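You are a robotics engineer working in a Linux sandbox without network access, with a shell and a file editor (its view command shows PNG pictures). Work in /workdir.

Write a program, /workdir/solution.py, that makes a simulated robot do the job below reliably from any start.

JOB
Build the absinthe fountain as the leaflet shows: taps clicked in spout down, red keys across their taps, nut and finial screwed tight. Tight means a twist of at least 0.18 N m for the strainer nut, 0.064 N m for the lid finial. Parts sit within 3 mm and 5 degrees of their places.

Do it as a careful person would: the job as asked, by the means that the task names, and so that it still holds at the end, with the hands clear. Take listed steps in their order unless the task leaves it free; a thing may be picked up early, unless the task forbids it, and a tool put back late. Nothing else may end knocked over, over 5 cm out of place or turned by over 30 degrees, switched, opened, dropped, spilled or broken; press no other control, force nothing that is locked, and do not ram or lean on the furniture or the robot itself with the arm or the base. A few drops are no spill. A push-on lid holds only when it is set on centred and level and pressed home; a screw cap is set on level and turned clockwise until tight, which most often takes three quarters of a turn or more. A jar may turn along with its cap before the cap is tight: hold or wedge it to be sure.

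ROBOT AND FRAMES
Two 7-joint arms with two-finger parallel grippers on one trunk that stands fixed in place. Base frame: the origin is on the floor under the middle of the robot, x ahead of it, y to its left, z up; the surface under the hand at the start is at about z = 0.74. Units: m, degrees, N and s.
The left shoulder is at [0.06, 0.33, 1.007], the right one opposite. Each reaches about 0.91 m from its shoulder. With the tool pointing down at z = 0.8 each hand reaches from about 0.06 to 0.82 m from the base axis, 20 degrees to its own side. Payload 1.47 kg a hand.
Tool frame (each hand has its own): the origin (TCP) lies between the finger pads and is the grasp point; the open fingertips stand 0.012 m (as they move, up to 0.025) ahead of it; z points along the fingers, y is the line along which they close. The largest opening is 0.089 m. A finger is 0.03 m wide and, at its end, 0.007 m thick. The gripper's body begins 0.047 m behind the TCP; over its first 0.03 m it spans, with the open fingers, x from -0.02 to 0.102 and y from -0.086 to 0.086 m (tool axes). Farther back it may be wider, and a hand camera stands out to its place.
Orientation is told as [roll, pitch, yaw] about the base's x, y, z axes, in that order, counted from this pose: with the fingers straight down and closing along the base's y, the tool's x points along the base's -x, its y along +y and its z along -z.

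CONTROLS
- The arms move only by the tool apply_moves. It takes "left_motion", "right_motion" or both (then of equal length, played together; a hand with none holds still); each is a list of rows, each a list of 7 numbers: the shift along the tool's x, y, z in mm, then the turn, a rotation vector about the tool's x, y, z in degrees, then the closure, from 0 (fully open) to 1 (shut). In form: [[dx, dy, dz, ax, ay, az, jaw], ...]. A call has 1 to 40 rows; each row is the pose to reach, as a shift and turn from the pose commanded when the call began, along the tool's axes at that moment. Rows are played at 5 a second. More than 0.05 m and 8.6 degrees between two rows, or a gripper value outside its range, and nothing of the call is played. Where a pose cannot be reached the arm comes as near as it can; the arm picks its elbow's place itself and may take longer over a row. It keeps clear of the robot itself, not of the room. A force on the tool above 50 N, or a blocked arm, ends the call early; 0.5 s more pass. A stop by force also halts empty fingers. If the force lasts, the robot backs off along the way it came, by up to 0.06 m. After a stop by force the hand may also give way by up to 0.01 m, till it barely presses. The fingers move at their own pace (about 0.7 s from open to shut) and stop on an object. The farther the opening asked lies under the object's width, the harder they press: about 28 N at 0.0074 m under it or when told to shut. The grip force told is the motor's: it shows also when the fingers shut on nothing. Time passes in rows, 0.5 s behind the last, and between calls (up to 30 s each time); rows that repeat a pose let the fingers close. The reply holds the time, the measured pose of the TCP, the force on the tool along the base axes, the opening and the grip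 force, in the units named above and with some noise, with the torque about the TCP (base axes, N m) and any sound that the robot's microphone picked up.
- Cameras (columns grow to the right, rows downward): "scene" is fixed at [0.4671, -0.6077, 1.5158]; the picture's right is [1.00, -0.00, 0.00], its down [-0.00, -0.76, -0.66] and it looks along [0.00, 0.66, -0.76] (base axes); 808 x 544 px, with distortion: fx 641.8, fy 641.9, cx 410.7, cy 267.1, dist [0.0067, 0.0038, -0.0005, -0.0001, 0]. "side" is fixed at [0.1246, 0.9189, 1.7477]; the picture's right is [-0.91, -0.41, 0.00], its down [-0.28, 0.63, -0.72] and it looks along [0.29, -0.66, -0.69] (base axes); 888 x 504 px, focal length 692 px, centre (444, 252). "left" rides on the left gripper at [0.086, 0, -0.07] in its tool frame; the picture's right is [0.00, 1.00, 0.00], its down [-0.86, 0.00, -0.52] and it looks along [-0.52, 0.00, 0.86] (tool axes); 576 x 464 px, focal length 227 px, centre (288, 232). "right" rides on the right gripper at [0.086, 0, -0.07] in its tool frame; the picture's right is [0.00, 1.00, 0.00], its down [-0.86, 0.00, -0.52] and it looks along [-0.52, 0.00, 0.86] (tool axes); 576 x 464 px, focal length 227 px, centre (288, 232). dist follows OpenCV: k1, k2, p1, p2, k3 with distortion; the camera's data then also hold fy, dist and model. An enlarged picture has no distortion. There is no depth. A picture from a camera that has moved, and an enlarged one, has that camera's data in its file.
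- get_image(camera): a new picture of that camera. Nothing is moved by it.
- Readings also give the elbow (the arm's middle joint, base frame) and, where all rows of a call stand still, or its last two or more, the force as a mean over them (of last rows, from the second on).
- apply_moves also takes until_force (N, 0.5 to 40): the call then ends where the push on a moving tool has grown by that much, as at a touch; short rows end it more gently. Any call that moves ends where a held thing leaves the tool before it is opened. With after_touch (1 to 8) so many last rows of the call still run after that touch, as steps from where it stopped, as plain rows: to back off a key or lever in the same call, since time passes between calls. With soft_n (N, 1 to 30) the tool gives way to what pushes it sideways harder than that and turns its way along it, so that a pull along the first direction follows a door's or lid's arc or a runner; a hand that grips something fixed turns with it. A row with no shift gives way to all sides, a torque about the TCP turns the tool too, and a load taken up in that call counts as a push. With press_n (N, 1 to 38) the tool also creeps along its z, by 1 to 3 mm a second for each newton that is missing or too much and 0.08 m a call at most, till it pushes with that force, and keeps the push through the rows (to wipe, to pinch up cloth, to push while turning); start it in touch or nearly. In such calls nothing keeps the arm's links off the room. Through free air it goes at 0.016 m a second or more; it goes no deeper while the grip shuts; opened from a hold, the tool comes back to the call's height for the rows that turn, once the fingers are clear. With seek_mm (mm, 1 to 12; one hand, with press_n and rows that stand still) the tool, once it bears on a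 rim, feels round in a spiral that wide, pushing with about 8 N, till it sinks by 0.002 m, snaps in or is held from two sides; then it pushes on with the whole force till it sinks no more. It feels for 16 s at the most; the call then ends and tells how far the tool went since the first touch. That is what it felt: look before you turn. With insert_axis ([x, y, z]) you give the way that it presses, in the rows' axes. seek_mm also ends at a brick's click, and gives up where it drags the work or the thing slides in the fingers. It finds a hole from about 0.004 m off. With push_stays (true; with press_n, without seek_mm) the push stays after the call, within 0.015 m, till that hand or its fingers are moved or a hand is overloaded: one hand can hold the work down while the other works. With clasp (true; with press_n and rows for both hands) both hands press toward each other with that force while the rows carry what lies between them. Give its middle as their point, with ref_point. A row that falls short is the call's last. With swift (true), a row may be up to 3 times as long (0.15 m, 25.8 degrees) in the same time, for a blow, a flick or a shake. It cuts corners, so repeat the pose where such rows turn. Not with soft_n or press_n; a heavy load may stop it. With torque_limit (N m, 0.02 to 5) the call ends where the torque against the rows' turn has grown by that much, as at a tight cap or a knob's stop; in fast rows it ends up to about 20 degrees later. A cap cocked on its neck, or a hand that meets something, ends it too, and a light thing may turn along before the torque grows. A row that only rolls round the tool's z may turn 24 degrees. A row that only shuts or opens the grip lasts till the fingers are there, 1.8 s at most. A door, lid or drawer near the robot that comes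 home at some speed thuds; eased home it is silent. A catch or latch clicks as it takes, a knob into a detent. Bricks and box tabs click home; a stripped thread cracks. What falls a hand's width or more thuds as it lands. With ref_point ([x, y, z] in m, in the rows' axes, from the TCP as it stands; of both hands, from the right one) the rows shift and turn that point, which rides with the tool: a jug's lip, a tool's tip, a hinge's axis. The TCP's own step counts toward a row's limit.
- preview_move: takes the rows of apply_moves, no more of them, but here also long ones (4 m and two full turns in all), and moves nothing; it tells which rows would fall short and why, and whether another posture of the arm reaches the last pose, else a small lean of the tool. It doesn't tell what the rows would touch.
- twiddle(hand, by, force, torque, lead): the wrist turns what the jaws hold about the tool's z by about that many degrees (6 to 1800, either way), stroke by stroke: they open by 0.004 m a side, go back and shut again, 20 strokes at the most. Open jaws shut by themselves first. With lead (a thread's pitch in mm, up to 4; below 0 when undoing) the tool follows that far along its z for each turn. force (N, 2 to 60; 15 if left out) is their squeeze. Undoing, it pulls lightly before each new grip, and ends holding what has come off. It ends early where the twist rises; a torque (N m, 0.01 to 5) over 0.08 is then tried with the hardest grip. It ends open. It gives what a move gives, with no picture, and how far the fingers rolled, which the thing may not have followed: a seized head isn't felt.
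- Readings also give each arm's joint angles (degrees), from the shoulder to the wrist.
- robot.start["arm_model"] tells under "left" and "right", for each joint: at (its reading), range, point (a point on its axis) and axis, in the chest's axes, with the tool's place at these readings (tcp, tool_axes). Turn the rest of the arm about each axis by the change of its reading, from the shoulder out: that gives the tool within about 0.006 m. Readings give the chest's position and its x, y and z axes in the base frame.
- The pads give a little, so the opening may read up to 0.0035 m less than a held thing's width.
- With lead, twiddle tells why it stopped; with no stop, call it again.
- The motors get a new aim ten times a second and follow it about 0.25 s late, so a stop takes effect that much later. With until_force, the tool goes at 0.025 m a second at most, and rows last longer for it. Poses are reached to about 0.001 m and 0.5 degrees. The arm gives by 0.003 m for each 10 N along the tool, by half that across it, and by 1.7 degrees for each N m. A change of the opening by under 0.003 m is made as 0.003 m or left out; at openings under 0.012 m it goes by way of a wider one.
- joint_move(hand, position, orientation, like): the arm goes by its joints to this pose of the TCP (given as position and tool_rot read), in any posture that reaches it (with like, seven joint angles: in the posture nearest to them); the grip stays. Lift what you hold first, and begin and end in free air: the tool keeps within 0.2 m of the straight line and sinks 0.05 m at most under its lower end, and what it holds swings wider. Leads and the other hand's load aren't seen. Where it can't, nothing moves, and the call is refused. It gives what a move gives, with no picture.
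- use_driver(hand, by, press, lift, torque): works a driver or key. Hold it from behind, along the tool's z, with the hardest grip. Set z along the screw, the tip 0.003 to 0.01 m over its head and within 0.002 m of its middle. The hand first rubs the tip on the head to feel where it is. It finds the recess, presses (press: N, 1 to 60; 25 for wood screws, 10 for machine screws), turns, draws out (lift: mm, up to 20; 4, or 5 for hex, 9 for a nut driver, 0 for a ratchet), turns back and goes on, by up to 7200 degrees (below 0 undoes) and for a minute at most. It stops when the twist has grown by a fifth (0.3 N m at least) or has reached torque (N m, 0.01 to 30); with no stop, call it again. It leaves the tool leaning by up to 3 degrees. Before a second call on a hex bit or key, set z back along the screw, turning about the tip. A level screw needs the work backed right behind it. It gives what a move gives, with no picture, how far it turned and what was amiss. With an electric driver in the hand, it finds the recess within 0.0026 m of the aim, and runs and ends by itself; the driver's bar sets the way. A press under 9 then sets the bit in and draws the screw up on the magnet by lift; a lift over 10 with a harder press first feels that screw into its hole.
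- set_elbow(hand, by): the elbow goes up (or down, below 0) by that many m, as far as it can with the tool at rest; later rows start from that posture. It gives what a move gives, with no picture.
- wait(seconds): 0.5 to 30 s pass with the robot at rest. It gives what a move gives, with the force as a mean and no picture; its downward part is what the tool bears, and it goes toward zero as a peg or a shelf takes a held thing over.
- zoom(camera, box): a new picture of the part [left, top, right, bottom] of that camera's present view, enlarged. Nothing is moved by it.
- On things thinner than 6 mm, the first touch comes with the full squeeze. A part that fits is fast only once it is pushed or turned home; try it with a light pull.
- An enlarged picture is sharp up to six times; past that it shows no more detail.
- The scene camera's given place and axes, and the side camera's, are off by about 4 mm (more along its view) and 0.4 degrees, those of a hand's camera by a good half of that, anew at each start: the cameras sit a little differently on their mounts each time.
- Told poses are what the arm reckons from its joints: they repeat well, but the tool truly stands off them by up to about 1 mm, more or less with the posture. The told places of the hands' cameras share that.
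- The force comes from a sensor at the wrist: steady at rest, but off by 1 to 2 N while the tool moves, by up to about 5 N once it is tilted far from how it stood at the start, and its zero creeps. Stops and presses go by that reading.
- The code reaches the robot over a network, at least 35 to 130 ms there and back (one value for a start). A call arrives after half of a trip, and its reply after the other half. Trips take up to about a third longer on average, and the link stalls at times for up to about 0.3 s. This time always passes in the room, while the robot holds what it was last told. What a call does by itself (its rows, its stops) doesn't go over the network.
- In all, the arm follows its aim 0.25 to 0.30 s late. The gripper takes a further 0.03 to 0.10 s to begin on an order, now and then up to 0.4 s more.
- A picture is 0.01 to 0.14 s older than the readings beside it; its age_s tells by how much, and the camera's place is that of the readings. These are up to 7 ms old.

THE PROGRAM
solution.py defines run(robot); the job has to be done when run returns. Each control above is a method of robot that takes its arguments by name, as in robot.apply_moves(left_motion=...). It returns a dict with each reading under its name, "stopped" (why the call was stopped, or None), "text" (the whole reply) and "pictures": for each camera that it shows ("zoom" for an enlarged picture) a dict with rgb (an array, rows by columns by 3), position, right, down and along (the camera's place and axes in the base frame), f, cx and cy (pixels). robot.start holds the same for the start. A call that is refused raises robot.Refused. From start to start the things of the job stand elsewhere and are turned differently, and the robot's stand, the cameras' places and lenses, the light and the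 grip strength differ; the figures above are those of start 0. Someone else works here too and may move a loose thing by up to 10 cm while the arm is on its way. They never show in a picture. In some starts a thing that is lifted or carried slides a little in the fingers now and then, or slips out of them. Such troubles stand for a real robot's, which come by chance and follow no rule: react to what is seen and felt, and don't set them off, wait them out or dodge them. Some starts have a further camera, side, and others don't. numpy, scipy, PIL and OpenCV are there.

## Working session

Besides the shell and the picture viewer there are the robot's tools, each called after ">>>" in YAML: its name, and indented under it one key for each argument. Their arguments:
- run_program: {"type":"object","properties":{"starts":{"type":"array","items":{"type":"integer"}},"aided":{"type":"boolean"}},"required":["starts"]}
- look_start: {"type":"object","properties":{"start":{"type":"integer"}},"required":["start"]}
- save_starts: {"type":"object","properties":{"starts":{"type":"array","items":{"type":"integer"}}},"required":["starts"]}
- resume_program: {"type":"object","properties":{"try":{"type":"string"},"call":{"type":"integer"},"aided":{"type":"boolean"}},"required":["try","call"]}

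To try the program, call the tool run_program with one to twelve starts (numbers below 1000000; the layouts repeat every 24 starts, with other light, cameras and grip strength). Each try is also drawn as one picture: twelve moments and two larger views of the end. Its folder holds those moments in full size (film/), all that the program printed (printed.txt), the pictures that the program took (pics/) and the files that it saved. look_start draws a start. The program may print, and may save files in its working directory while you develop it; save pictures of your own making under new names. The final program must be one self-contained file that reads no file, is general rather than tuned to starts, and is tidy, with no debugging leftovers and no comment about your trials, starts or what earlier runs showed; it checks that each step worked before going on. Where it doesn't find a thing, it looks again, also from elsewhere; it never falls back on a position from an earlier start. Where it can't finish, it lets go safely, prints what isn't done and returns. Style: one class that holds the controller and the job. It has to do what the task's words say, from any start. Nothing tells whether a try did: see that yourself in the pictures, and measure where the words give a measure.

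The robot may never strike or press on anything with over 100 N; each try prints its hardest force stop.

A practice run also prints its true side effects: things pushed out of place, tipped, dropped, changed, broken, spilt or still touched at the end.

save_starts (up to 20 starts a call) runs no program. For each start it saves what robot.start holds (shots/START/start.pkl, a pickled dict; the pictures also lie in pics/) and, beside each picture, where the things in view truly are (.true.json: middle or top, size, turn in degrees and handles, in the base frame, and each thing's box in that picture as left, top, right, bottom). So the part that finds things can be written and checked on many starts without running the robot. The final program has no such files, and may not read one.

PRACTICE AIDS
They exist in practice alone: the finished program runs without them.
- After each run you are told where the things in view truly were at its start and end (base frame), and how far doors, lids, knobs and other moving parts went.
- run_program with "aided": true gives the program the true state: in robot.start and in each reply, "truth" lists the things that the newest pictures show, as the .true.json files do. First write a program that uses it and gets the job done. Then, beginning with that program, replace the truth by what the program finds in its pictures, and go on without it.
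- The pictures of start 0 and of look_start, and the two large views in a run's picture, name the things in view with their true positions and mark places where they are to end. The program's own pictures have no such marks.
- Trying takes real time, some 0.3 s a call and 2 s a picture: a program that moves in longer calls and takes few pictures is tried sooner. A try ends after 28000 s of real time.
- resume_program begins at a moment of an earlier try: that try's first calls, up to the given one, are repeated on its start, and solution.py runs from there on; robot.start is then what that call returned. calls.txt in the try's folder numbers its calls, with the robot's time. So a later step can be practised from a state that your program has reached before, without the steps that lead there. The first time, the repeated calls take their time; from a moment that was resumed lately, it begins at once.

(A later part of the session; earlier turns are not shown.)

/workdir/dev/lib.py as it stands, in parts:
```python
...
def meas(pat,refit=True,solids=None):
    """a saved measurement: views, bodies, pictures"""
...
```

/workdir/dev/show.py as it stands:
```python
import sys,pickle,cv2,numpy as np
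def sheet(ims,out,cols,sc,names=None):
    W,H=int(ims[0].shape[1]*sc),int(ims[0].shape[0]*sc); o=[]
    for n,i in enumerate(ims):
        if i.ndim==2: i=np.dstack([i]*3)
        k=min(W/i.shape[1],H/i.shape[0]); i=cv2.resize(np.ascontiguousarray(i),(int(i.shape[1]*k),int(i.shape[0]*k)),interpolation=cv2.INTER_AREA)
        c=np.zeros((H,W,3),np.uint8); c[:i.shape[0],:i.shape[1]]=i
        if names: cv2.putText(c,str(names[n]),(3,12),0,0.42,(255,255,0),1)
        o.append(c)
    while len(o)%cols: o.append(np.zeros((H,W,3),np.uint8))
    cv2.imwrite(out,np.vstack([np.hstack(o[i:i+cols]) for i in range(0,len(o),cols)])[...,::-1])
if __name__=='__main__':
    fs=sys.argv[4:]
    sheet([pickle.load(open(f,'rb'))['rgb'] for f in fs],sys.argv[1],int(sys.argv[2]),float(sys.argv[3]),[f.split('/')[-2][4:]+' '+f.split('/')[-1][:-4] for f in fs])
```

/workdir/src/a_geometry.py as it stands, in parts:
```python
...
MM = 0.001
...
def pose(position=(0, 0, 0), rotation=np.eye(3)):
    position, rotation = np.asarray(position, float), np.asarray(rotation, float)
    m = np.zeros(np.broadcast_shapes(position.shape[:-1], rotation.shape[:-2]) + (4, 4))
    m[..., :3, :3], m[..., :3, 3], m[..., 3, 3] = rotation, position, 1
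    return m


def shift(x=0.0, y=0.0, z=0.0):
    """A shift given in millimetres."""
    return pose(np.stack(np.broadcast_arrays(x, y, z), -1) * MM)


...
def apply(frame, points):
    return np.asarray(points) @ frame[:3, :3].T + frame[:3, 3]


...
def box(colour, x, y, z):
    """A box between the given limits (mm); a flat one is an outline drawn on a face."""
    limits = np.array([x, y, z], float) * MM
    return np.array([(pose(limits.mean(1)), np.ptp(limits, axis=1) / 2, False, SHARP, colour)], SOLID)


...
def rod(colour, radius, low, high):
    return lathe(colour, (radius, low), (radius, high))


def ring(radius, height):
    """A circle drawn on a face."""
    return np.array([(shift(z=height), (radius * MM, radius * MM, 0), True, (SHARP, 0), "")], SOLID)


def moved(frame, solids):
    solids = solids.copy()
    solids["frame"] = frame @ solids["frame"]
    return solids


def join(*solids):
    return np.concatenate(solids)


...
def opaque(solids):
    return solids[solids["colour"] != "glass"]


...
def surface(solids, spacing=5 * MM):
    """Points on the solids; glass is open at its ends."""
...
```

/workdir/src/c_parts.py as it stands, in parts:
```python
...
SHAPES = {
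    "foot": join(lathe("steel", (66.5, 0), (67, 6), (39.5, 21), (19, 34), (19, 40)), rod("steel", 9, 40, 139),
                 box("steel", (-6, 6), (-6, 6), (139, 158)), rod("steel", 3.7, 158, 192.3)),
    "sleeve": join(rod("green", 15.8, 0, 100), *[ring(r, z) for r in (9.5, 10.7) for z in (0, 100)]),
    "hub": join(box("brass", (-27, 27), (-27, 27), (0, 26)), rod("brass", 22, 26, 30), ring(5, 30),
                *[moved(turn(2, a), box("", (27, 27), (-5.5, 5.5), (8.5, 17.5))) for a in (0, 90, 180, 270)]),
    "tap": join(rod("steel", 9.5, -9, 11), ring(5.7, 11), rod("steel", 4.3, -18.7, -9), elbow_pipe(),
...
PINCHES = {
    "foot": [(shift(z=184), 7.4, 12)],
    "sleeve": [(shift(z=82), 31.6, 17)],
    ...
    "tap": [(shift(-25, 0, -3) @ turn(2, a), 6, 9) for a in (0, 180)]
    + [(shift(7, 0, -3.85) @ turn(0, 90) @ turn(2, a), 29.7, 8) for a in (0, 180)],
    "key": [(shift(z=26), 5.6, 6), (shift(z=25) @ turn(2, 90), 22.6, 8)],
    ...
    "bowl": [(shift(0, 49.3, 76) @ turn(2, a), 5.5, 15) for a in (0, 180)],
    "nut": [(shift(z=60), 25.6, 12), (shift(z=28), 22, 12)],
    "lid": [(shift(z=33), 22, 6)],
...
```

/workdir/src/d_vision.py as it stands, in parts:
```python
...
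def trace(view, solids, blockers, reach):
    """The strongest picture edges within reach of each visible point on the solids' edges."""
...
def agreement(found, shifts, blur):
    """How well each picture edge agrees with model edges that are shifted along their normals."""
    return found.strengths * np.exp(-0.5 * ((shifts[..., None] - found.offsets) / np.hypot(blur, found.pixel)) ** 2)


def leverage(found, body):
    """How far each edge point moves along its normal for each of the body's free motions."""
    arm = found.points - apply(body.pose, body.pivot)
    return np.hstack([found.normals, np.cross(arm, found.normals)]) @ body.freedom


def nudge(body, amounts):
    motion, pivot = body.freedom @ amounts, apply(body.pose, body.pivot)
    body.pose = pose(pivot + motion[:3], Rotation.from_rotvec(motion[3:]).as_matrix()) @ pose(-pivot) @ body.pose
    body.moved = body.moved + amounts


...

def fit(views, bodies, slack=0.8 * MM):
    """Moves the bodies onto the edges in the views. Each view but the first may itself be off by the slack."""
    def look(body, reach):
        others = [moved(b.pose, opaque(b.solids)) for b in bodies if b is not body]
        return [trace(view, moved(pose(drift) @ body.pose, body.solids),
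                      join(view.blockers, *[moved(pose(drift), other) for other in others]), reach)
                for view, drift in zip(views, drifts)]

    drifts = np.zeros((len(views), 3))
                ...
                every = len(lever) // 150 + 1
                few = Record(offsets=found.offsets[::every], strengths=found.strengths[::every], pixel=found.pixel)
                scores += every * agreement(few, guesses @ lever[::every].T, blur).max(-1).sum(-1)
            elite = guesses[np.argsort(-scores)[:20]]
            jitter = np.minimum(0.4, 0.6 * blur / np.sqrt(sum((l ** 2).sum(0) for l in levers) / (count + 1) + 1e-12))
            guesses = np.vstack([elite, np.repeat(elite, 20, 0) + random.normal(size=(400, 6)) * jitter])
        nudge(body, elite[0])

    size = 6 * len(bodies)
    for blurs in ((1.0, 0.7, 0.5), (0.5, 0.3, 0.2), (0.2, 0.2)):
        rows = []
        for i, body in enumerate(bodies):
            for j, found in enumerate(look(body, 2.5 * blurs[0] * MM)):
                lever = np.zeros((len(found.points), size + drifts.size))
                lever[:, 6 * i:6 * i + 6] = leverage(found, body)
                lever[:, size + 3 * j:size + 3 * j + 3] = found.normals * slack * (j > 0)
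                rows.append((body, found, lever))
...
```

View /workdir/tmp/s.png

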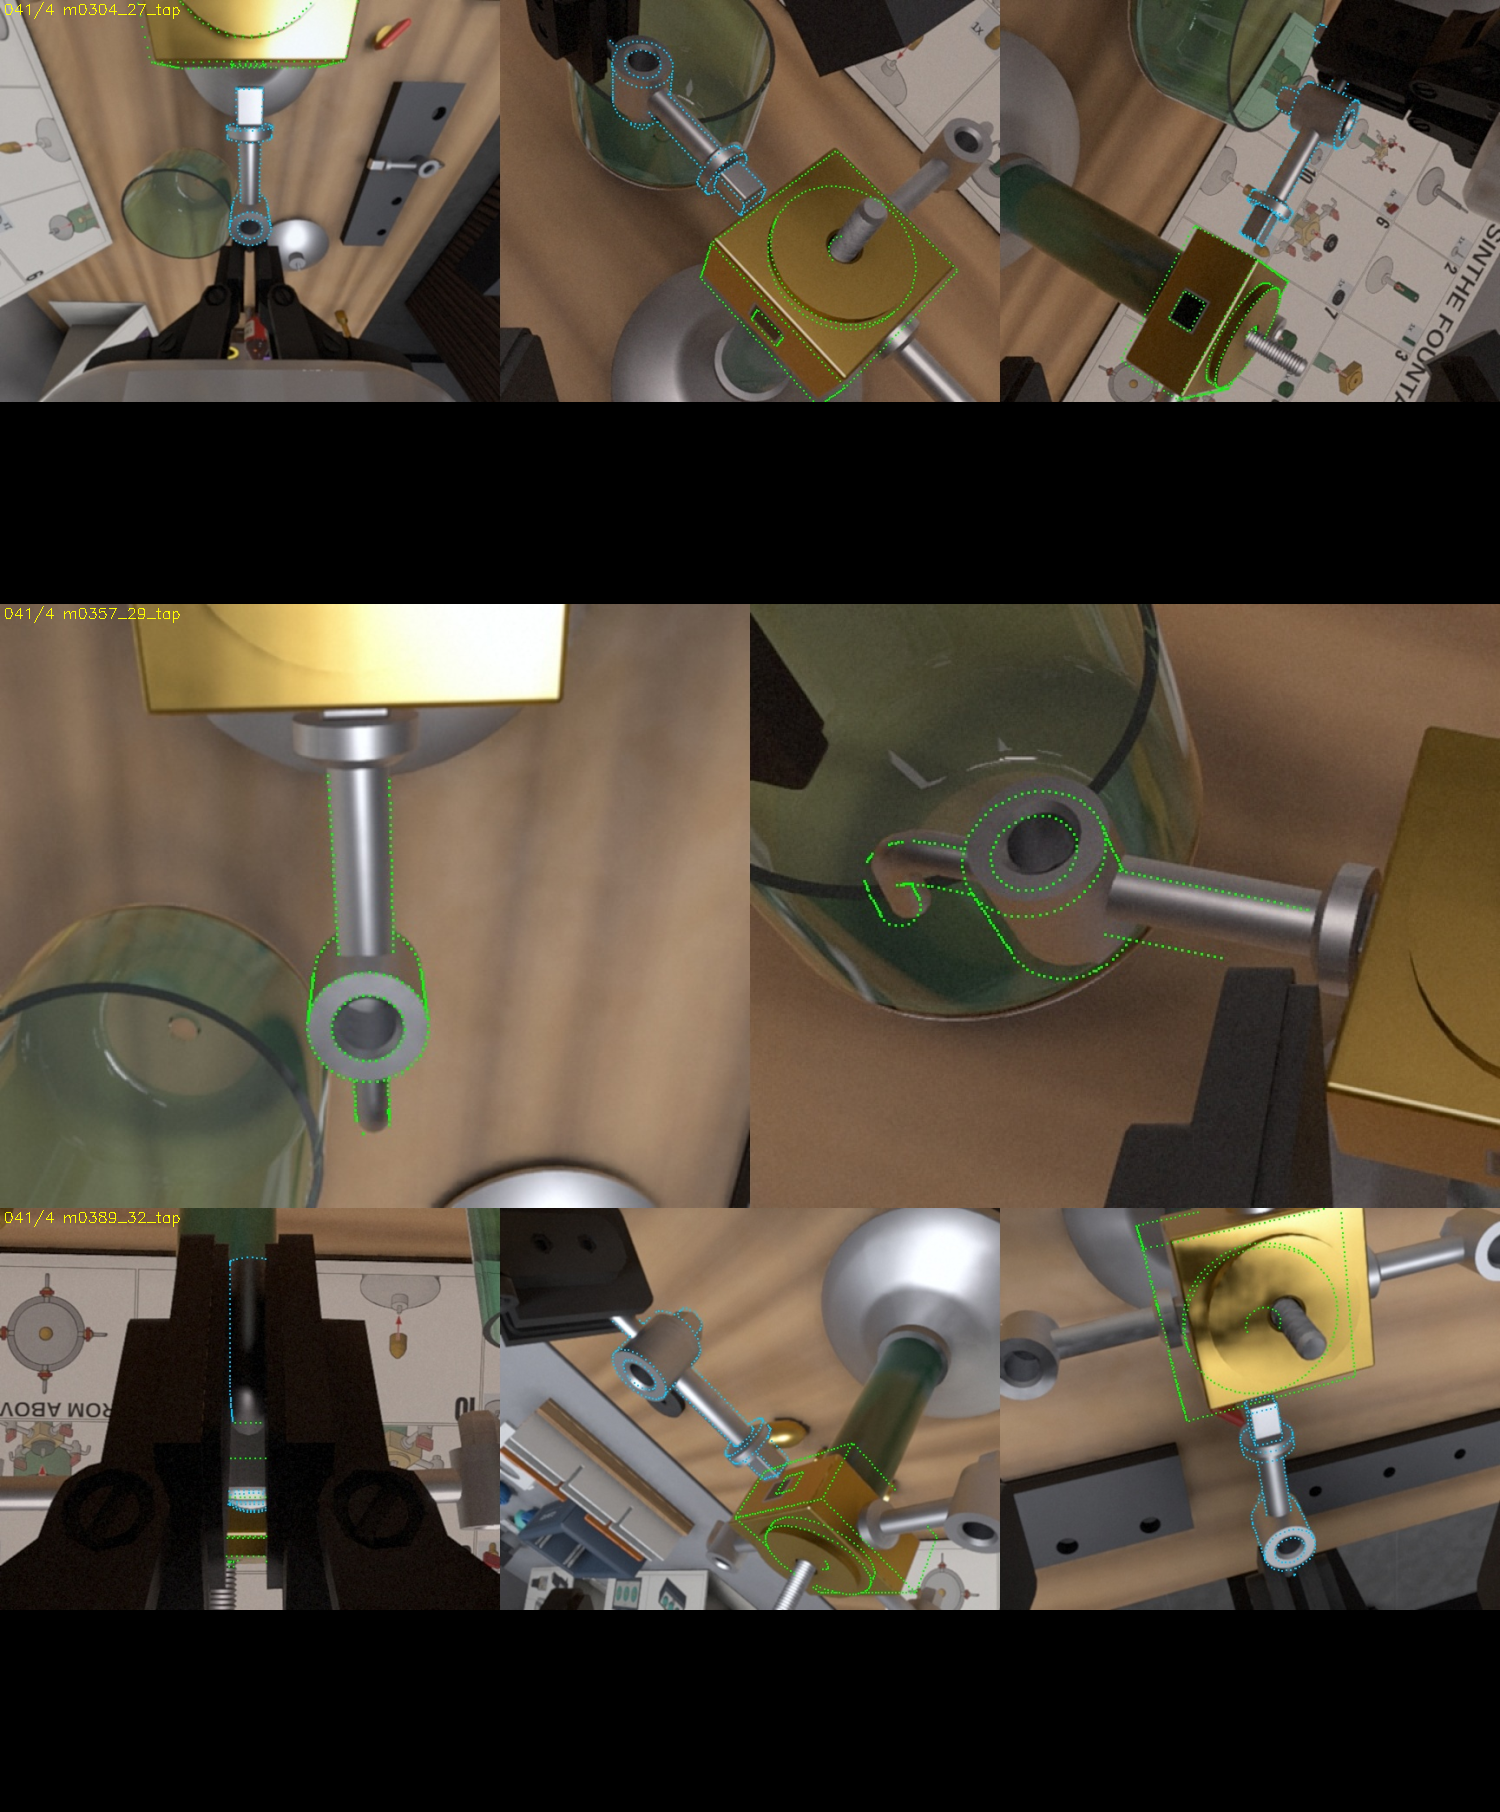

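```bash
cd /workdir; for r in 032 033 034 035 036; do echo "--- $r"; sed -n '/^def run/,$p' runs/${r}_start0/solution.py | cut -c1-220; cut -c1-170 runs/${r}_start0/printed.txt | awk '{if(NR<=14||NR%6==0)print}' | head -26; done
```

```text
--- 032
def run(robot):
    x=Y(robot,{'left':0.5,'right':0}); F=np.array([0.6088,0.039,0.74]); h='right'; x.sl=60
    P=pose([0.653,-0.169,0.751],rot(2,-126)@rot(1,100))@pose([0,0,-0.0165])
    Q=Qy(54,-28); c=(P@[0,0,0.014,1])[:3]; G=pose(at(c,Q,0.021)+UP*0.0005,Q)
    G=sh(G,UP*0.0); rel=np.linalg.inv(P)@G
    x.grip(h,0.04); x.go(h,sh(x.aim[h],UP*0.08)); x.hop(h,sh(G,UP*0.08)); x.go(h,G,hold=1); x.pic(h,'f0',c,0.04); x.grip(h,0); x.pic(h,'f1',c,0.04)
    x.go(h,sh(G,UP*0.08),step=0.02)
    S=np.array([0.62,-0.24,0.74])
    c=[pose(S,rot(2,a))@rel for a in range(0,360,10)]; U=max(c,key=lambda T:T[:3,2]@[0.9,0.2,0]); print(U.round(3))
    x.go(h,pose(S+UP*0.12,Qy(-50,0))); x.go(h,sh(U,UP*0.05)); x.go(h,sh(U,UP*0.006)); x.go(h,sh(U,-UP*0.005),step=0.002,until_force=3); x.pic(h,'f2',S,0.04)
    x.grip(h,0.04); x.go(h,sh(x.aim[h],UP*0.06))
    Q=Qy(-150,25); off=at(UP*0.012,Q,0.02); G=pose(S+off,Q); x.go(h,sh(G,UP*0.06)); x.pic(h,'f3',S,0.04); x.go(h,G,hold=1); x.grip(h,0); x.pic(h,'f4',S,0.04)
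    G=pose(F+off,Q); x.go(h,pose(S+off+UP*0.32,Q)); x.hop(h,sh(G,UP*0.325)); x.go(h,sh(G,UP*0.315),hold=1); x.pic(h,'f5',F+UP*0.31,0.03)
    x.go(h,sh(G,UP*0.295),step=0.002,until_force=3); print(x.tool(h)[:3,3]-G[:3,3]); x.pic(h,'f6',F+UP*0.31,0.03)
526.7 r z=0.8225 e=[-0.1  0.1  0.5] a=[0. 0. 0.] F=[-0.3, 0.2, 0.0] M=[-0.02, -0.02, -0.03] w=0.04 
527.8 r z=0.9026 e=[-0.5  0.4  0.6] a=[-0.1 -0.1 -0. ] F=[-0.1, 0.0, -0.1] M=[0.01, 0.01, -0.02] w=0.04 
532.3 r z=0.8504 e=[-0.7  0.6 -0.1] a=[-0.1 -0.   0.1] F=[-0.4, 0.0, 0.1] M=[0.01, -0.02, -0.03] w=0.04 
533.6 r z=0.7704 e=[-0.6 -0.1 -0.1] a=[-0.1 -0.   0.1] F=[-0.4, 0.1, 0.0] M=[-0.01, -0.03, -0.03] w=0.04 
534.9 r z=0.7703 e=[-0.6 -0.  -0.2] a=[-0.1 -0.   0.1] F=[-0.5, 0.2, 0.0] M=[-0.02, -0.02, -0.04] w=0.0229 
536.7 r z=0.8507 e=[-0.7  0.2  0.2] a=[-0.1  0.1  0.1] F=[-0.5, 0.2, -0.4] M=[-0.02, -0.04, -0.04] w=0.0229 
[[ 0.304  0.174  0.937  0.6  ]
 [ 0.054 -0.985  0.165 -0.244]
 [ 0.951 -0.    -0.309  0.76 ]
 [ 0.     0.     0.     1.   ]]
540.6 r z=0.8570 e=[ 6.1 13.7 -3. ] a=[ 0.1 -6.9 22.5] F=[-0.6, 0.3, -0.5] M=[-0.04, -0.08, -0.01] w=0.0229 
542.3 r z=0.8574 e=[26.2 17.8 47. ] a=[-95.5   9.7 112.3] F=[-0.4, -0.1, -0.5] M=[0.01, -0.06, -0.01] w=0.0229 
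543.1 r z=0.8548 e=[35.5 14.6 88.4] a=[-95.6   9.3 112.7] F=[-0.6, 0.0, -0.6] M=[0.01, -0.08, 0.01] w=0.0229 
545.0 r z=0.8524 e=[45.1  9.4 97. ] a=[-95.6   9.3 112.7] F=[-0.4, 0.1, -0.5] M=[-0.01, -0.05, 0.0] w=0.0229 
550.5 r z=0.8231 e=[15.6 22.3 53. ] a=[-62.4   0.  118.6] F=[-0.5, 0.1, 0.0] M=[0.0, -0.08, 0.01] w=0.0403 
[ 2.19963015e-04 -3.73817383e-04  2.95573844e-01]
--- 033
def run(robot):
    x=Y(robot,{'left':0.5,'right':0}); F=np.array([0.6088,0.039,0.74]); h='right'; x.sl=60
    P=pose([0.653,-0.169,0.751],rot(2,-126)@rot(1,100))@pose([0,0,-0.0165])
    Q=Qy(54,-28); c=(P@[0,0,0.014,1])[:3]; G=pose(at(c,Q,0.021)+UP*0.0005,Q)
    G=sh(G,UP*0.0); rel=np.linalg.inv(P)@G
    x.grip(h,0.04); x.go(h,sh(x.aim[h],UP*0.08)); x.hop(h,sh(G,UP*0.08)); x.go(h,G,hold=1); x.pic(h,'f0',c,0.04); x.grip(h,0); x.pic(h,'f1',c,0.04)
    x.go(h,sh(G,UP*0.08),step=0.02)
    S=np.array([0.62,-0.24,0.74])
    c=[pose(S,rot(2,a))@rel for a in range(0,360,10)]; U=max(c,key=lambda T:T[:3,2]@[0.9,0.2,0]); print(U.round(3))
    x.hop(h,pose(S+[-0.1,0,0.15],Qy(-60,0))); x.hop(h,pose(S+[-0.1,0,0.15],Qy(-170,0))); x.go(h,sh(U,UP*0.1)); x.go(h,sh(U,UP*0.05)); x.go(h,sh(U,UP*0.006)); x.go(h,sh(U,-UP*0.005),step=0.002,until_force=3); x.pic(h,'f2'
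    x.grip(h,0.04); x.go(h,sh(x.aim[h],UP*0.06))
    Q=Qy(-150,25); off=at(UP*0.012,Q,0.02); G=pose(S+off,Q); x.go(h,sh(G,UP*0.06)); x.pic(h,'f3',S,0.04); x.go(h,G,hold=1); x.grip(h,0); x.pic(h,'f4',S,0.04)
    G=pose(F+off,Q); x.go(h,pose(S+off+UP*0.32,Q)); x.hop(h,pose(S+off+UP*0.34,Q)); x.go(h,sh(G,UP*0.33)); x.go(h,sh(G,UP*0.315),hold=1); x.pic(h,'f5',F+UP*0.31,0.03)
    x.go(h,sh(G,UP*0.295),step=0.002,until_force=3); print(x.tool(h)[:3,3]-G[:3,3]); x.pic(h,'f6',F+UP*0.31,0.03)
526.7 r z=0.8226 e=[-0.1  0.1  0.5] a=[0. 0. 0.] F=[-0.3, 0.2, 0.0] M=[-0.02, -0.02, -0.03] w=0.04 
527.8 r z=0.9025 e=[-0.7  0.5  0.4] a=[-0.1 -0.1 -0. ] F=[-0.1, 0.0, -0.1] M=[0.01, 0.01, -0.02] w=0.04 
532.3 r z=0.8505 e=[-0.7  0.5  0. ] a=[-0.1 -0.   0.1] F=[-0.4, 0.0, 0.1] M=[0.01, -0.02, -0.03] w=0.04 
533.6 r z=0.7705 e=[-0.6 -0.2  0. ] a=[-0.1 -0.   0.1] F=[-0.4, 0.1, 0.0] M=[-0.01, -0.03, -0.03] w=0.04 
535.0 r z=0.7704 e=[-0.6 -0.1 -0.1] a=[-0.1 -0.   0.1] F=[-0.6, 0.0, -0.1] M=[0.01, -0.04, -0.04] w=0.0229 
536.5 r z=0.8496 e=[-1.   0.5 -0.9] a=[-0.1  0.1  0.1] F=[-0.6, 0.0, -0.4] M=[0.03, -0.06, -0.04] w=0.0 stopped in row 4 (right hand): the held thing left the tool;
[[ 0.304  0.174  0.937  0.6  ]
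 [ 0.054 -0.985  0.165 -0.244]
 [ 0.951 -0.    -0.309  0.76 ]
 [ 0.     0.     0.     1.   ]]
542.0 r z=0.8904 e=[-0.3  0.1  0.4] a=[-0.1  0.2 -0.1] F=[-0.5, 0.0, -0.1] M=[0.02, -0.07, 0.0] w=0.0 
545.0 r z=0.8902 e=[-0.1 -0.3  0.2] a=[-0.   0.1 -0.1] F=[-0.2, 0.0, -0.1] M=[0.01, -0.03, 0.0] w=0.0 
547.8 r z=0.8609 e=[-0.5  0.1  0.5] a=[0.2 0.  0.3] F=[-0.3, 0.2, 0.0] M=[0.01, -0.02, -0.02] w=0.0 
548.8 r z=0.8100 e=[-0.3  0.6 -0.4] a=[0.2 0.  0.3] F=[-0.3, 0.0, -0.3] M=[0.02, -0.03, -0.01] w=0.0 
555.8 r z=0.8336 e=[-0.3  0.2 -0.9] a=[0. 0. 0.] F=[-0.3, 0.3, -0.3] M=[0.01, -0.04, -0.04] w=0.04  stops so far: 2
570.4 r z=1.1000 e=[ 0.7 -0.7 -0.1] a=[-0.3  0.  -0. ] F=[-0.2, -0.2, 0.3] M=[0.02, -0.02, -0.01] w=0.0  stops so far: 2
--- 034
def run(robot):
    x=Y(robot,{'left':0.5,'right':0}); F=np.array([0.6088,0.039,0.74]); h='right'; x.sl=60
    P=pose([0.653,-0.169,0.751],rot(2,-126)@rot(1,100))@pose([0,0,-0.0165])
    Q=Qy(54,-28); c=(P@[0,0,0.014,1])[:3]; G=pose(at(c,Q,0.019),Q)
    rel=np.linalg.inv(P)@G
    x.grip(h,0.04,False); x.go(h,sh(x.aim[h],UP*0.08),say=False); x.hop(h,sh(G,UP*0.08)); x.go(h,G,hold=1); x.grip(h,0)
    x.go(h,sh(G,UP*0.08),step=0.02)
    if x.last['stopped']: return
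    S=np.array([0.52,-0.24,0.74])
    c=[pose(F,rot(2,a))@rel for a in range(0,360,10)]; U=max(c,key=lambda T:T[:3,2]@[0.6,0.8,0])
    x.hop(h,pose(S+UP*0.15,Qy(-60,0))); x.hop(h,pose(S+UP*0.15,Qy(-130,0))); x.go(h,sh(U,[-0.08,-0.12,0.33]),sh(U,UP*0.33)); x.go(h,sh(U,UP*0.315),hold=1); x.pic(h,'f5',F+UP*0.31,0.04)
    print(x.last['right_joint angles'])
    x.go(h,sh(U,UP*0.295),step=0.002,until_force=3); print(x.tool(h)[:3,3]-U[:3,3]); x.pic(h,'f6',F+UP*0.31,0.04)
    x.pic('scene','f7',F+UP*0.31,0.08)
532.5 r z=0.8486 e=[-0.3  0.1  0.4] a=[ 0.1 -0.3 -0.1] F=[-0.4, 0.2, -0.1] M=[-0.01, -0.04, -0.05] w=0.04 
533.7 r z=0.7688 e=[0.1 0.3 0.6] a=[ 0.1 -0.1 -0. ] F=[-0.6, 0.2, 2.5] M=[-0.06, -0.08, -0.04] w=0.04 
535.1 r z=0.7698 e=[-0.6  0.7  1.6] a=[ 0.2 -0.1  0.2] F=[-2.3, 0.2, 5.3] M=[0.03, 0.01, -0.03] w=0.0229 
536.6 r z=0.8479 e=[-0.7  0.2 -0.3] a=[ 0.1 -0.1  0.1] F=[-0.5, 0.1, -0.6] M=[-0.01, -0.05, -0.04] w=0.0229 
542.1 r z=0.8902 e=[-0.6  0.   0.2] a=[-0.1  0.  -0. ] F=[-0.3, 0.0, -0.6] M=[0.01, -0.05, 0.0] w=0.0229 
544.3 r z=0.8903 e=[-0.2 -0.1  0.3] a=[0.1 0.1 0.2] F=[-0.2, 0.1, -0.5] M=[-0.01, -0.03, 0.0] w=0.0229 
547.8 r z=1.0896 e=[ 0.1  0.4 -0.3] a=[ 0.1  0.1 -0.1] F=[-0.5, 0.1, -0.6] M=[0.01, 0.01, -0.06] w=0.0229 
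548.8 r z=1.0750 e=[-0.7  0.6  0.1] a=[ 0.1  0.1 -0. ] F=[-0.3, 0.1, -0.6] M=[0.02, 0.02, -0.04] w=0.0229 
[24.4, 5.2, 8.8, 113.7, 121.2, 18.6, -128.6]
551.0 r z=1.0663 e=[-0.4  0.3 11.4] a=[ 0.1  0.1 -0. ] F=[-0.4, -0.1, -0.4] M=[0.0, 0.04, -0.06] w=0.0229 stopped in row 7 (right hand): the force on the tool changed
[-0.00038478  0.00034248  0.30642868]
--- 035
def run(robot):
    x=Y(robot,{'left':0.5,'right':1}); F=np.array([0.6086,0.0394,0.74]); h='right'; x.sl=40
    arc=lambda G,a,b,s,j:[(spin(G,F,t),j) for t in np.linspace(a,b,int(math.ceil(abs(b-a)/s))+1)[1:]]
    G=x.aim[h]
    x.play(h,[(G,1)]*5,press_n=4,insert_axis=[float(v) for v in G[:3,:3].T@-UP])
    G=x.aim[h]
    x.play(h,arc(G,0,20,5,1)); x.play(h,arc(G,20,-35,5,1))
    x.grip(h,0.04); x.go(h,sh(x.aim[h],UP*0.04)); x.pic(h,'f0',F+UP*0.31,0.04)
    Q=Qy(-146,30); G=pose(F+at(UP*(0.305+0.012),Q,0.020),Q); x.go(h,sh(G,UP*0.04)); x.pic(h,'f1',F+UP*0.31,0.04); x.go(h,G,hold=1)
    o=1-0.034/0.0887
    x.play(h,arc(G,0,40,8,o)); x.grip(h,0)
    for i in range(36):
        r=x.play(h,arc(G,40,-40,5,1)+[(spin(G,F,-40),1)],torque_limit=0.05,say=(i%4==0))
        if r['stopped']: x.say(h); break
        G=sh(G,-UP*0.001*80/360)
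        x.play(h,[(x.aim[h],o)]*2+arc(G,-40,40,20,o)+[(spin(G,F,40),o)]*2+[(spin(G,F,40),1)]*2,say=False,swift=True)
    print('strokes',i);x.pic(h,'f2',F+UP*0.31,0.04)
553.1 r z=1.0608 e=[-0.5 -0.3 -5.4] a=[-0.1  0.2 -0. ] F=[-1.2, -0.5, -1.8] M=[-0.08, 0.12, -0.03] w=0.0229 
554.5 r z=1.0624 e=[-0.2  0.5  1.4] a=[-0.1 -0.4  0.3] F=[-2.2, -0.6, -1.5] M=[-0.03, 0.14, 0.0] w=0.0229 
559.1 r z=1.0625 e=[-0.4 -0.2  1.5] a=[-0.1 -0.2  0.1] F=[-0.4, -0.2, -1.6] M=[0.01, 0.02, 0.01] w=0.0229 
560.4 r z=1.0625 e=[-0.4  0.   1.5] a=[-0.  -0.2  0.2] F=[-0.3, 0.2, -0.1] M=[0.01, -0.01, -0.03] w=0.0403 
561.6 r z=1.1025 e=[-0.3  0.4  1.5] a=[-0.1 -0.2  0.2] F=[-0.2, 0.3, -0.1] M=[0.0, -0.02, -0.06] w=0.0403 
563.7 r z=1.1155 e=[-0.  -0.6  1.2] a=[-0.2 -0.5  0. ] F=[-0.2, -0.1, 0.0] M=[0.01, -0.02, -0.02] w=0.0403 
565.2 r z=1.0753 e=[-0.2 -0.1  1. ] a=[-0.1 -0.6  0.1] F=[-0.4, 0.1, 0.0] M=[-0.01, -0.03, -0.03] w=0.0403 
567.0 r z=1.0758 e=[-0.  -0.3  1.5] a=[ 0.1 -0.4  0.1] F=[-0.4, 0.1, -0.2] M=[0.0, -0.02, -0.04] w=0.0345 
568.5 r z=1.0759 e=[-0.1 -0.4  1.6] a=[ 0.1 -0.4 -0. ] F=[-1.3, -0.1, -0.2] M=[-0.02, -0.03, -0.04] w=0.0223 
572.5 r z=1.0750 e=[-0.3 -0.1  0.7] a=[-0.3 -0.1  0.1] F=[-1.0, -0.5, -0.2] M=[-0.08, -0.01, -0.04] w=0.0223 
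576.6 r z=1.0762 e=[-0.  -0.1 -0. ] a=[0. 0. 0.] F=[-0.1, -0.5, -0.2] M=[-0.06, -0.07, -0.04] w=0.0223 stopped in row 2 (right hand): the torqu
strokes 1
--- 036
def run(robot):
    x=Y(robot,{'left':0.5,'right':1}); F=np.array([0.6081,0.0398,0.74]); h='right'; x.sl=40
    arc=lambda G,a,b,s,j:[(spin(G,F,t),j) for t in np.linspace(a,b,int(math.ceil(abs(b-a)/s))+1)[1:]]
    x.grip(h,0.034,False); o=1-0.034/0.0887
    Q=Qy(-146,30); G=pose(F+at(UP*(0.299+0.012),Q,0.020),Q)
    x.aim[h]=x.tool(h); x.go(h,spin(G,F,40),hold=1); x.grip(h,0)
    for i in range(22):
        rows=[(x.aim[h],1)]*2+[(sh(T,-UP*0.0025),j) for T,j in arc(G,40,-40,8,1)]; rows+=[rows[-1]]*2
        r=x.play(h,rows)
        if r['stopped'] or r[h+'_moment'][2]>0.09: break
        G=sh(G,-UP*0.001*80/360)
        x.play(h,[(spin(G,F,-40),1),(spin(G,F,-40),o),(spin(G,F,-40),o)]+arc(G,-40,40,20,o)+[(spin(G,F,40),o)]*2+[(spin(G,F,40),1)]*2,say=False,swift=True)
    print('strokes',i);x.pic(h,'f2',F+UP*0.31,0.04)
579.1 r z=1.0684 e=[ 0.3 -0.4  0.1] a=[ 0.   0.1 -0. ] F=[-0.3, 0.2, 0.0] M=[-0.02, -0.01, -0.03] w=0.0339 
580.3 r z=1.0685 e=[ 0.2 -0.3  0.2] a=[ 0.   0.1 -0. ] F=[-0.6, 0.1, 0.2] M=[-0.01, -0.01, -0.03] w=0.0229 
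583.8 r z=1.0681 e=[-0.4 -0.4  2.3] a=[ 0.2 -0.  -0.3] F=[0.0, 0.3, 3.1] M=[-0.04, -0.17, 0.01] w=0.0229 
590.5 r z=1.0680 e=[-0.1 -0.7  2.4] a=[ 0.2 -0.1 -0.3] F=[0.0, 0.6, 4.6] M=[0.02, -0.14, 0.02] w=0.0223 
597.2 r z=1.0667 e=[-0.6 -0.2  1.3] a=[ 0.2 -0.2 -0.3] F=[-0.6, 0.1, 3.0] M=[-0.1, -0.02, -0.01] w=0.0229 
603.9 r z=1.0664 e=[-0.8 -0.   1.2] a=[ 0.3 -0.1 -0.4] F=[-0.7, 0.4, 3.5] M=[-0.03, -0.04, -0.01] w=0.0229 
610.6 r z=1.0662 e=[ 0.  -0.1  1.3] a=[ 0.2 -0.1 -0.4] F=[-0.1, 0.4, 3.2] M=[-0.03, -0.17, -0.01] w=0.0229 
617.5 r z=1.0666 e=[ 0.3 -0.2  1.9] a=[ 0.2  0.1 -0.3] F=[-0.5, 0.3, 3.4] M=[-0.08, -0.13, 0.0] w=0.0229 
624.2 r z=1.0661 e=[-0.5 -0.2  1.6] a=[ 0.3 -0.1 -0.2] F=[-0.6, 0.4, 3.0] M=[-0.03, -0.03, -0.01] w=0.0223 
631.1 r z=1.0651 e=[ 0.  -0.   0.8] a=[ 0.2 -0.1 -0.4] F=[-0.7, -0.1, 2.8] M=[-0.04, -0.06, -0.02] w=0.0229 
638.0 r z=1.0653 e=[0.3 0.1 1.3] a=[ 0.3 -0.2 -0.4] F=[-0.6, -0.2, 3.0] M=[-0.03, -0.01, 0.0] w=0.0223 
644.9 r z=1.0652 e=[0.2 0.2 1.4] a=[ 0.2 -0.2 -0.2] F=[-0.8, 0.2, 2.8] M=[0.05, -0.03, -0.01] w=0.0229 
651.7 r z=1.0656 e=[ 0.2 -0.2  2. ] a=[ 0.1 -0.3  0. ] F=[-0.7, 0.5, 4.9] M=[-0.02, -0.03, -0.01] w=0.0229 
658.4 r z=1.0644 e=[0.1 0.1 1. ] a=[ 0.2 -0.2 -0.1] F=[-0.8, 0.5, 2.9] M=[-0.05, -0.03, -0.01] w=0.0229 
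685.9 r z=1.0643 e=[ 1.1 -0.2  1.8] a=[-0.  -0.2 -0.1] F=[-0.9, 0.2, 4.6] M=[0.04, -0.03, 0.01] w=0.0223 
726.7 r z=1.0627 e=[1.  0.6 1.5] a=[ 0.2 -0.1  0. ] F=[-1.3, 0.6, 4.3] M=[0.05, -0.02, -0.01] w=0.0229 
```

```bash
cd /workdir; python3 - <<'E'
p='src/c_parts.py'; s=open(p).read()
s=s.replace('box("brass", (-27, 27), (-27, 27), (0, 26)), rod("brass", 22, 26, 30), ring(5, 30),','box("brass", (-26.7, 26.7), (-26.7, 26.7), (0.3, 25.7)), rod("brass", 22, 25.7, 29.8), ring(5, 29.8),')
s=s.replace('box("", (27, 27), (-5.5, 5.5), (8.5, 17.5))','box("", (26.9, 26.9), (-5.6, 5.6), (8.4, 17.6))')
s=s.replace('"foot": [(shift(z=184), 7.4, 12)],','"foot": [(shift(z=184), 7.4, 12), (shift(z=62), 18, 15)],')
s=s.replace('shift(7, 0, -3.85)','shift(10, 0, -3.85)')
s=s.replace('"nut": [(shift(z=60), 25.6, 12), (shift(z=28), 22, 12)],','"nut": [(shift(z=60), 25.6, 12), (shift(z=20), 22, 10)],')
open(p,'w').write(s)

p='src/d_vision.py'; s=open(p).read()
a=s.index('def fit(views'); b=s.index('    size = 6 * len(bodies)')
s=s[:a]+'''def best_guess(traces, levers, blurs, guesses, random):
    """The amounts of the free motions that put most edge points on picture edges, found by improving on the guesses."""
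    count = sum(map(len, levers))
    for blur in blurs:
        scores = -0.004 * count * (guesses ** 2).sum(1)
        for found, lever in zip(traces, levers):
            every = len(lever) // 150 + 1
            few = Record(offsets=found.offsets[::every], strengths=found.strengths[::every], pixel=found.pixel)
            scores += every * agreement(few, guesses @ lever[::every].T, blur).max(-1).sum(-1)
        elite = guesses[np.argsort(-scores)[:20]]
        jitter = np.minimum(0.4, 0.6 * blur / np.sqrt(sum((lever ** 2).sum(0) for lever in levers) / (count + 1) + 1e-12))
        guesses = np.vstack([elite, np.repeat(elite, 20, 0) + random.normal(size=(400, len(jitter))) * jitter])
    return elite[0]


def fit(views, bodies, slack=0.8 * MM):
    """Moves the bodies onto the edges in the views. Each view but the first may itself be off by the slack."""
    def look(body, reach):
        others = [moved(b.pose, opaque(b.solids)) for b in bodies if b is not body]
        return [trace(view, moved(pose(drift) @ body.pose, body.solids),
                      join(view.blockers, *[moved(pose(drift), other) for other in others]), reach)
                for view, drift in zip(views, drifts)]

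    def place(body, spread, coarse, fine):
        radius = np.linalg.norm(surface(body.solids, 10 * MM) - body.pivot, axis=1).max()
        reach = 2.5 * spread * np.hypot(np.abs(body.freedom[:3]).max(), 0.7 * radius * np.abs(body.freedom[3:]).max())
        traces = look(body, np.clip(reach, 3 * MM, 25 * MM))
        nudge(body, best_guess(traces, [leverage(found, body) for found in traces], np.geomspace(max(reach / 8, coarse), fine, 5),
                               random.normal(size=(1200, 6)) * 1.2 * spread, random))

    drifts = np.zeros((len(views), 3))
    random = np.random.default_rng(0)
    for body in bodies:
        place(body, 1, max(slack, 0.3 * MM), max(slack / 2, 0.3 * MM))
    if slack and len(views) > 1:
        for j, traces in enumerate(zip(*[look(body, 3 * slack) for body in bodies])):
            drifts[j] = slack * best_guess(traces, [found.normals * slack for found in traces], np.geomspace(slack / 2, 0.3 * MM, 3),
                                           random.normal(size=(600, 3)), random)
        for body in bodies:
            body.pose = pose(drifts[0]) @ body.pose
        drifts -= drifts[0].copy()
        for body in bodies:
            place(body, 0.4, 0.6 * MM, 0.3 * MM)

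'''+s[b:]
open(p,'w').write(s)
E
cat > dev/t3.py <<'E'
from lib import *
import time,copy
for f in sorted(glob.glob('/workdir/runs/041_*/m*.pkl')):
    pat=f[len('/workdir/runs/'):-4]
    if '_foot' in pat: continue
    V,B,Ps=meas(pat,False); t=time.time()
    if len(V)<2: continue
    for b in B:
        if len(b.solids)==len(SHAPES['hub']) and b.solids['colour'][0]=='brass': b.solids=SHAPES['hub']
    B0=copy.deepcopy(B); dr=fit(V,B,1.5*MM)
    print(pat[4:],*[f"q={b.quality:.2f} d={np.round((apply(b.pose,b.pivot)-apply(p.pose,b.pivot))/MM,1)} r={np.round(Rotation.from_matrix(b.pose[:3,:3]@p.pose[:3,:3].T).as_rotvec(degrees=True),1)}" for b,p in zip(B,B0)],np.round(dr[1:]/MM,1).tolist(),f'{time.time()-t:.1f}s')
E
python3 dev/t3.py | sed 's/  */ /g'; grep -h "^   m" runs/041_*/log.txt | grep -v foot | grep -c . 
```

```text
start1/m0072_08_sleeve q=0.56 d=[-0.8 0.9 1.6] r=[ 0. 0. -1.6] q=0.81 d=[0.3 0.6 0.5] r=[-0.5 0.1 -0.2] [[-0.0, -0.7, -1.9], [0.6, -0.6, -1.6]] 0.7s
start1/m0082_09_sleeve q=0.73 d=[0.1 0.2 0.2] r=[-0.1 0.1 0. ] [[0.0, -0.3, -0.1]] 0.3s
start1/m0111_12_hub q=0.61 d=[-0.1 0.2 -1.9] r=[0. 0. 0.2] q=0.78 d=[-0.1 0.3 -0. ] r=[0.2 0.2 0.4] [[0.2, -0.9, 1.0], [2.0, 0.1, 2.3]] 0.8s
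start1/m0119_13_hub q=0.77 d=[-0.2 -1. -0.8] r=[-0.2 0.6 -0.3] [[2.7, 0.3, 1.6]] 0.5s
start1/m0149_16_tap q=0.68 d=[ 0.8 -2.4 0.6] r=[ 0. 0. -0.4] q=0.51 d=[-0.3 0.1 -0.2] r=[ 0.2 -0. 0.5] [[0.4, -1.1, -3.0], [-1.5, -2.1, -1.2]] 0.9s
start1/m0188_18_tap q=0.71 d=[ 1.4 -0.3 1. ] r=[ 0.4 0.5 -0.7] [[-0.8, -1.1, -0.2]] 0.4s
start1/m0221_21_tap q=0.70 d=[-0.1 0.3 -0.4] r=[ 0. 0. -0.6] q=0.65 d=[0.2 0. 0.1] r=[ 1.3 0. -0. ] [[2.0, 0.5, 0.1], [-0.9, 1.1, -0.8]] 0.9s
start4/m0071_08_sleeve q=0.56 d=[0.3 1. 0.9] r=[ 0. 0. -0.7] q=0.82 d=[0.3 0.1 0.5] r=[-0.2 -0.4 0.2] [[-0.5, -0.6, -1.1], [0.1, -1.1, -1.1]] 0.9s
start4/m0081_09_sleeve q=0.74 d=[-0.2 0.1 0.3] r=[ 0.2 -0.3 -0. ] [[0.4, -0.8, 0.4]] 0.5s
start4/m0114_13_hub q=0.65 d=[ 0.5 -0.8 -2.7] r=[ 0. 0. -1.1] q=0.78 d=[ 1. 0.1 -1.1] r=[ 0.1 -0. 0. ] [[0.7, -1.0, 1.8], [-1.7, -0.9, 1.9]] 1.0s
start4/m0122_14_hub q=0.77 d=[-1. -0. -0.4] r=[-0.1 0.5 0.6] [[-1.0, -1.5, 0.9]] 0.7s
start4/m0152_17_tap q=0.70 d=[-0.3 0.3 1.7] r=[0. 0. 0.5] q=0.53 d=[-0. -0.4 -0.2] r=[ 0.6 -0.7 -0.5] [[0.4, 1.5, -2.5], [-1.3, 2.0, -0.4]] 1.3s
start4/m0198_19_tap q=0.70 d=[0.2 0.6 1.5] r=[ 0.1 0.4 -0.9] [[-0.9, 1.0, -0.6]] 0.5s
start4/m0229_22_tap q=0.67 d=[-1.8 1.7 -0.8] r=[ 0. 0. -0.9] q=0.56 d=[ 0.1 1.5 -0.4] r=[-0.5 -0.4 -0.2] [[1.1, 0.3, -0.2], [-1.3, -1.1, -0.9]] 0.8s
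start4/m0275_24_tap q=0.73 d=[1.3 0. 0.7] r=[0.1 0.9 0.3] [[-0.5, 0.2, -0.5]] 0.4s
start4/m0304_27_tap q=0.71 d=[1. 1. 0.7] r=[0. 0. 0.5] q=0.61 d=[-0.4 0.4 -0.3] r=[ 0.6 -0.2 0.5] [[1.7, 1.6, -1.3], [2.2, 0.5, -0.6]] 0.9s
start4/m0357_29_tap q=0.77 d=[ 1.7 -4.3 -1.4] r=[-1.6 -0.3 1.6] [[1.7, -0.3, 1.2]] 0.3s
start4/m0389_32_tap q=0.30 d=[ 2.7 -1.1 -0.7] r=[0. 0. 1.2] q=0.64 d=[1.2 0.1 0.2] r=[-0.4 0.3 0.1] [[0.3, 1.0, 1.4], [0.6, -0.1, -0.1]] 0.9s
37
```

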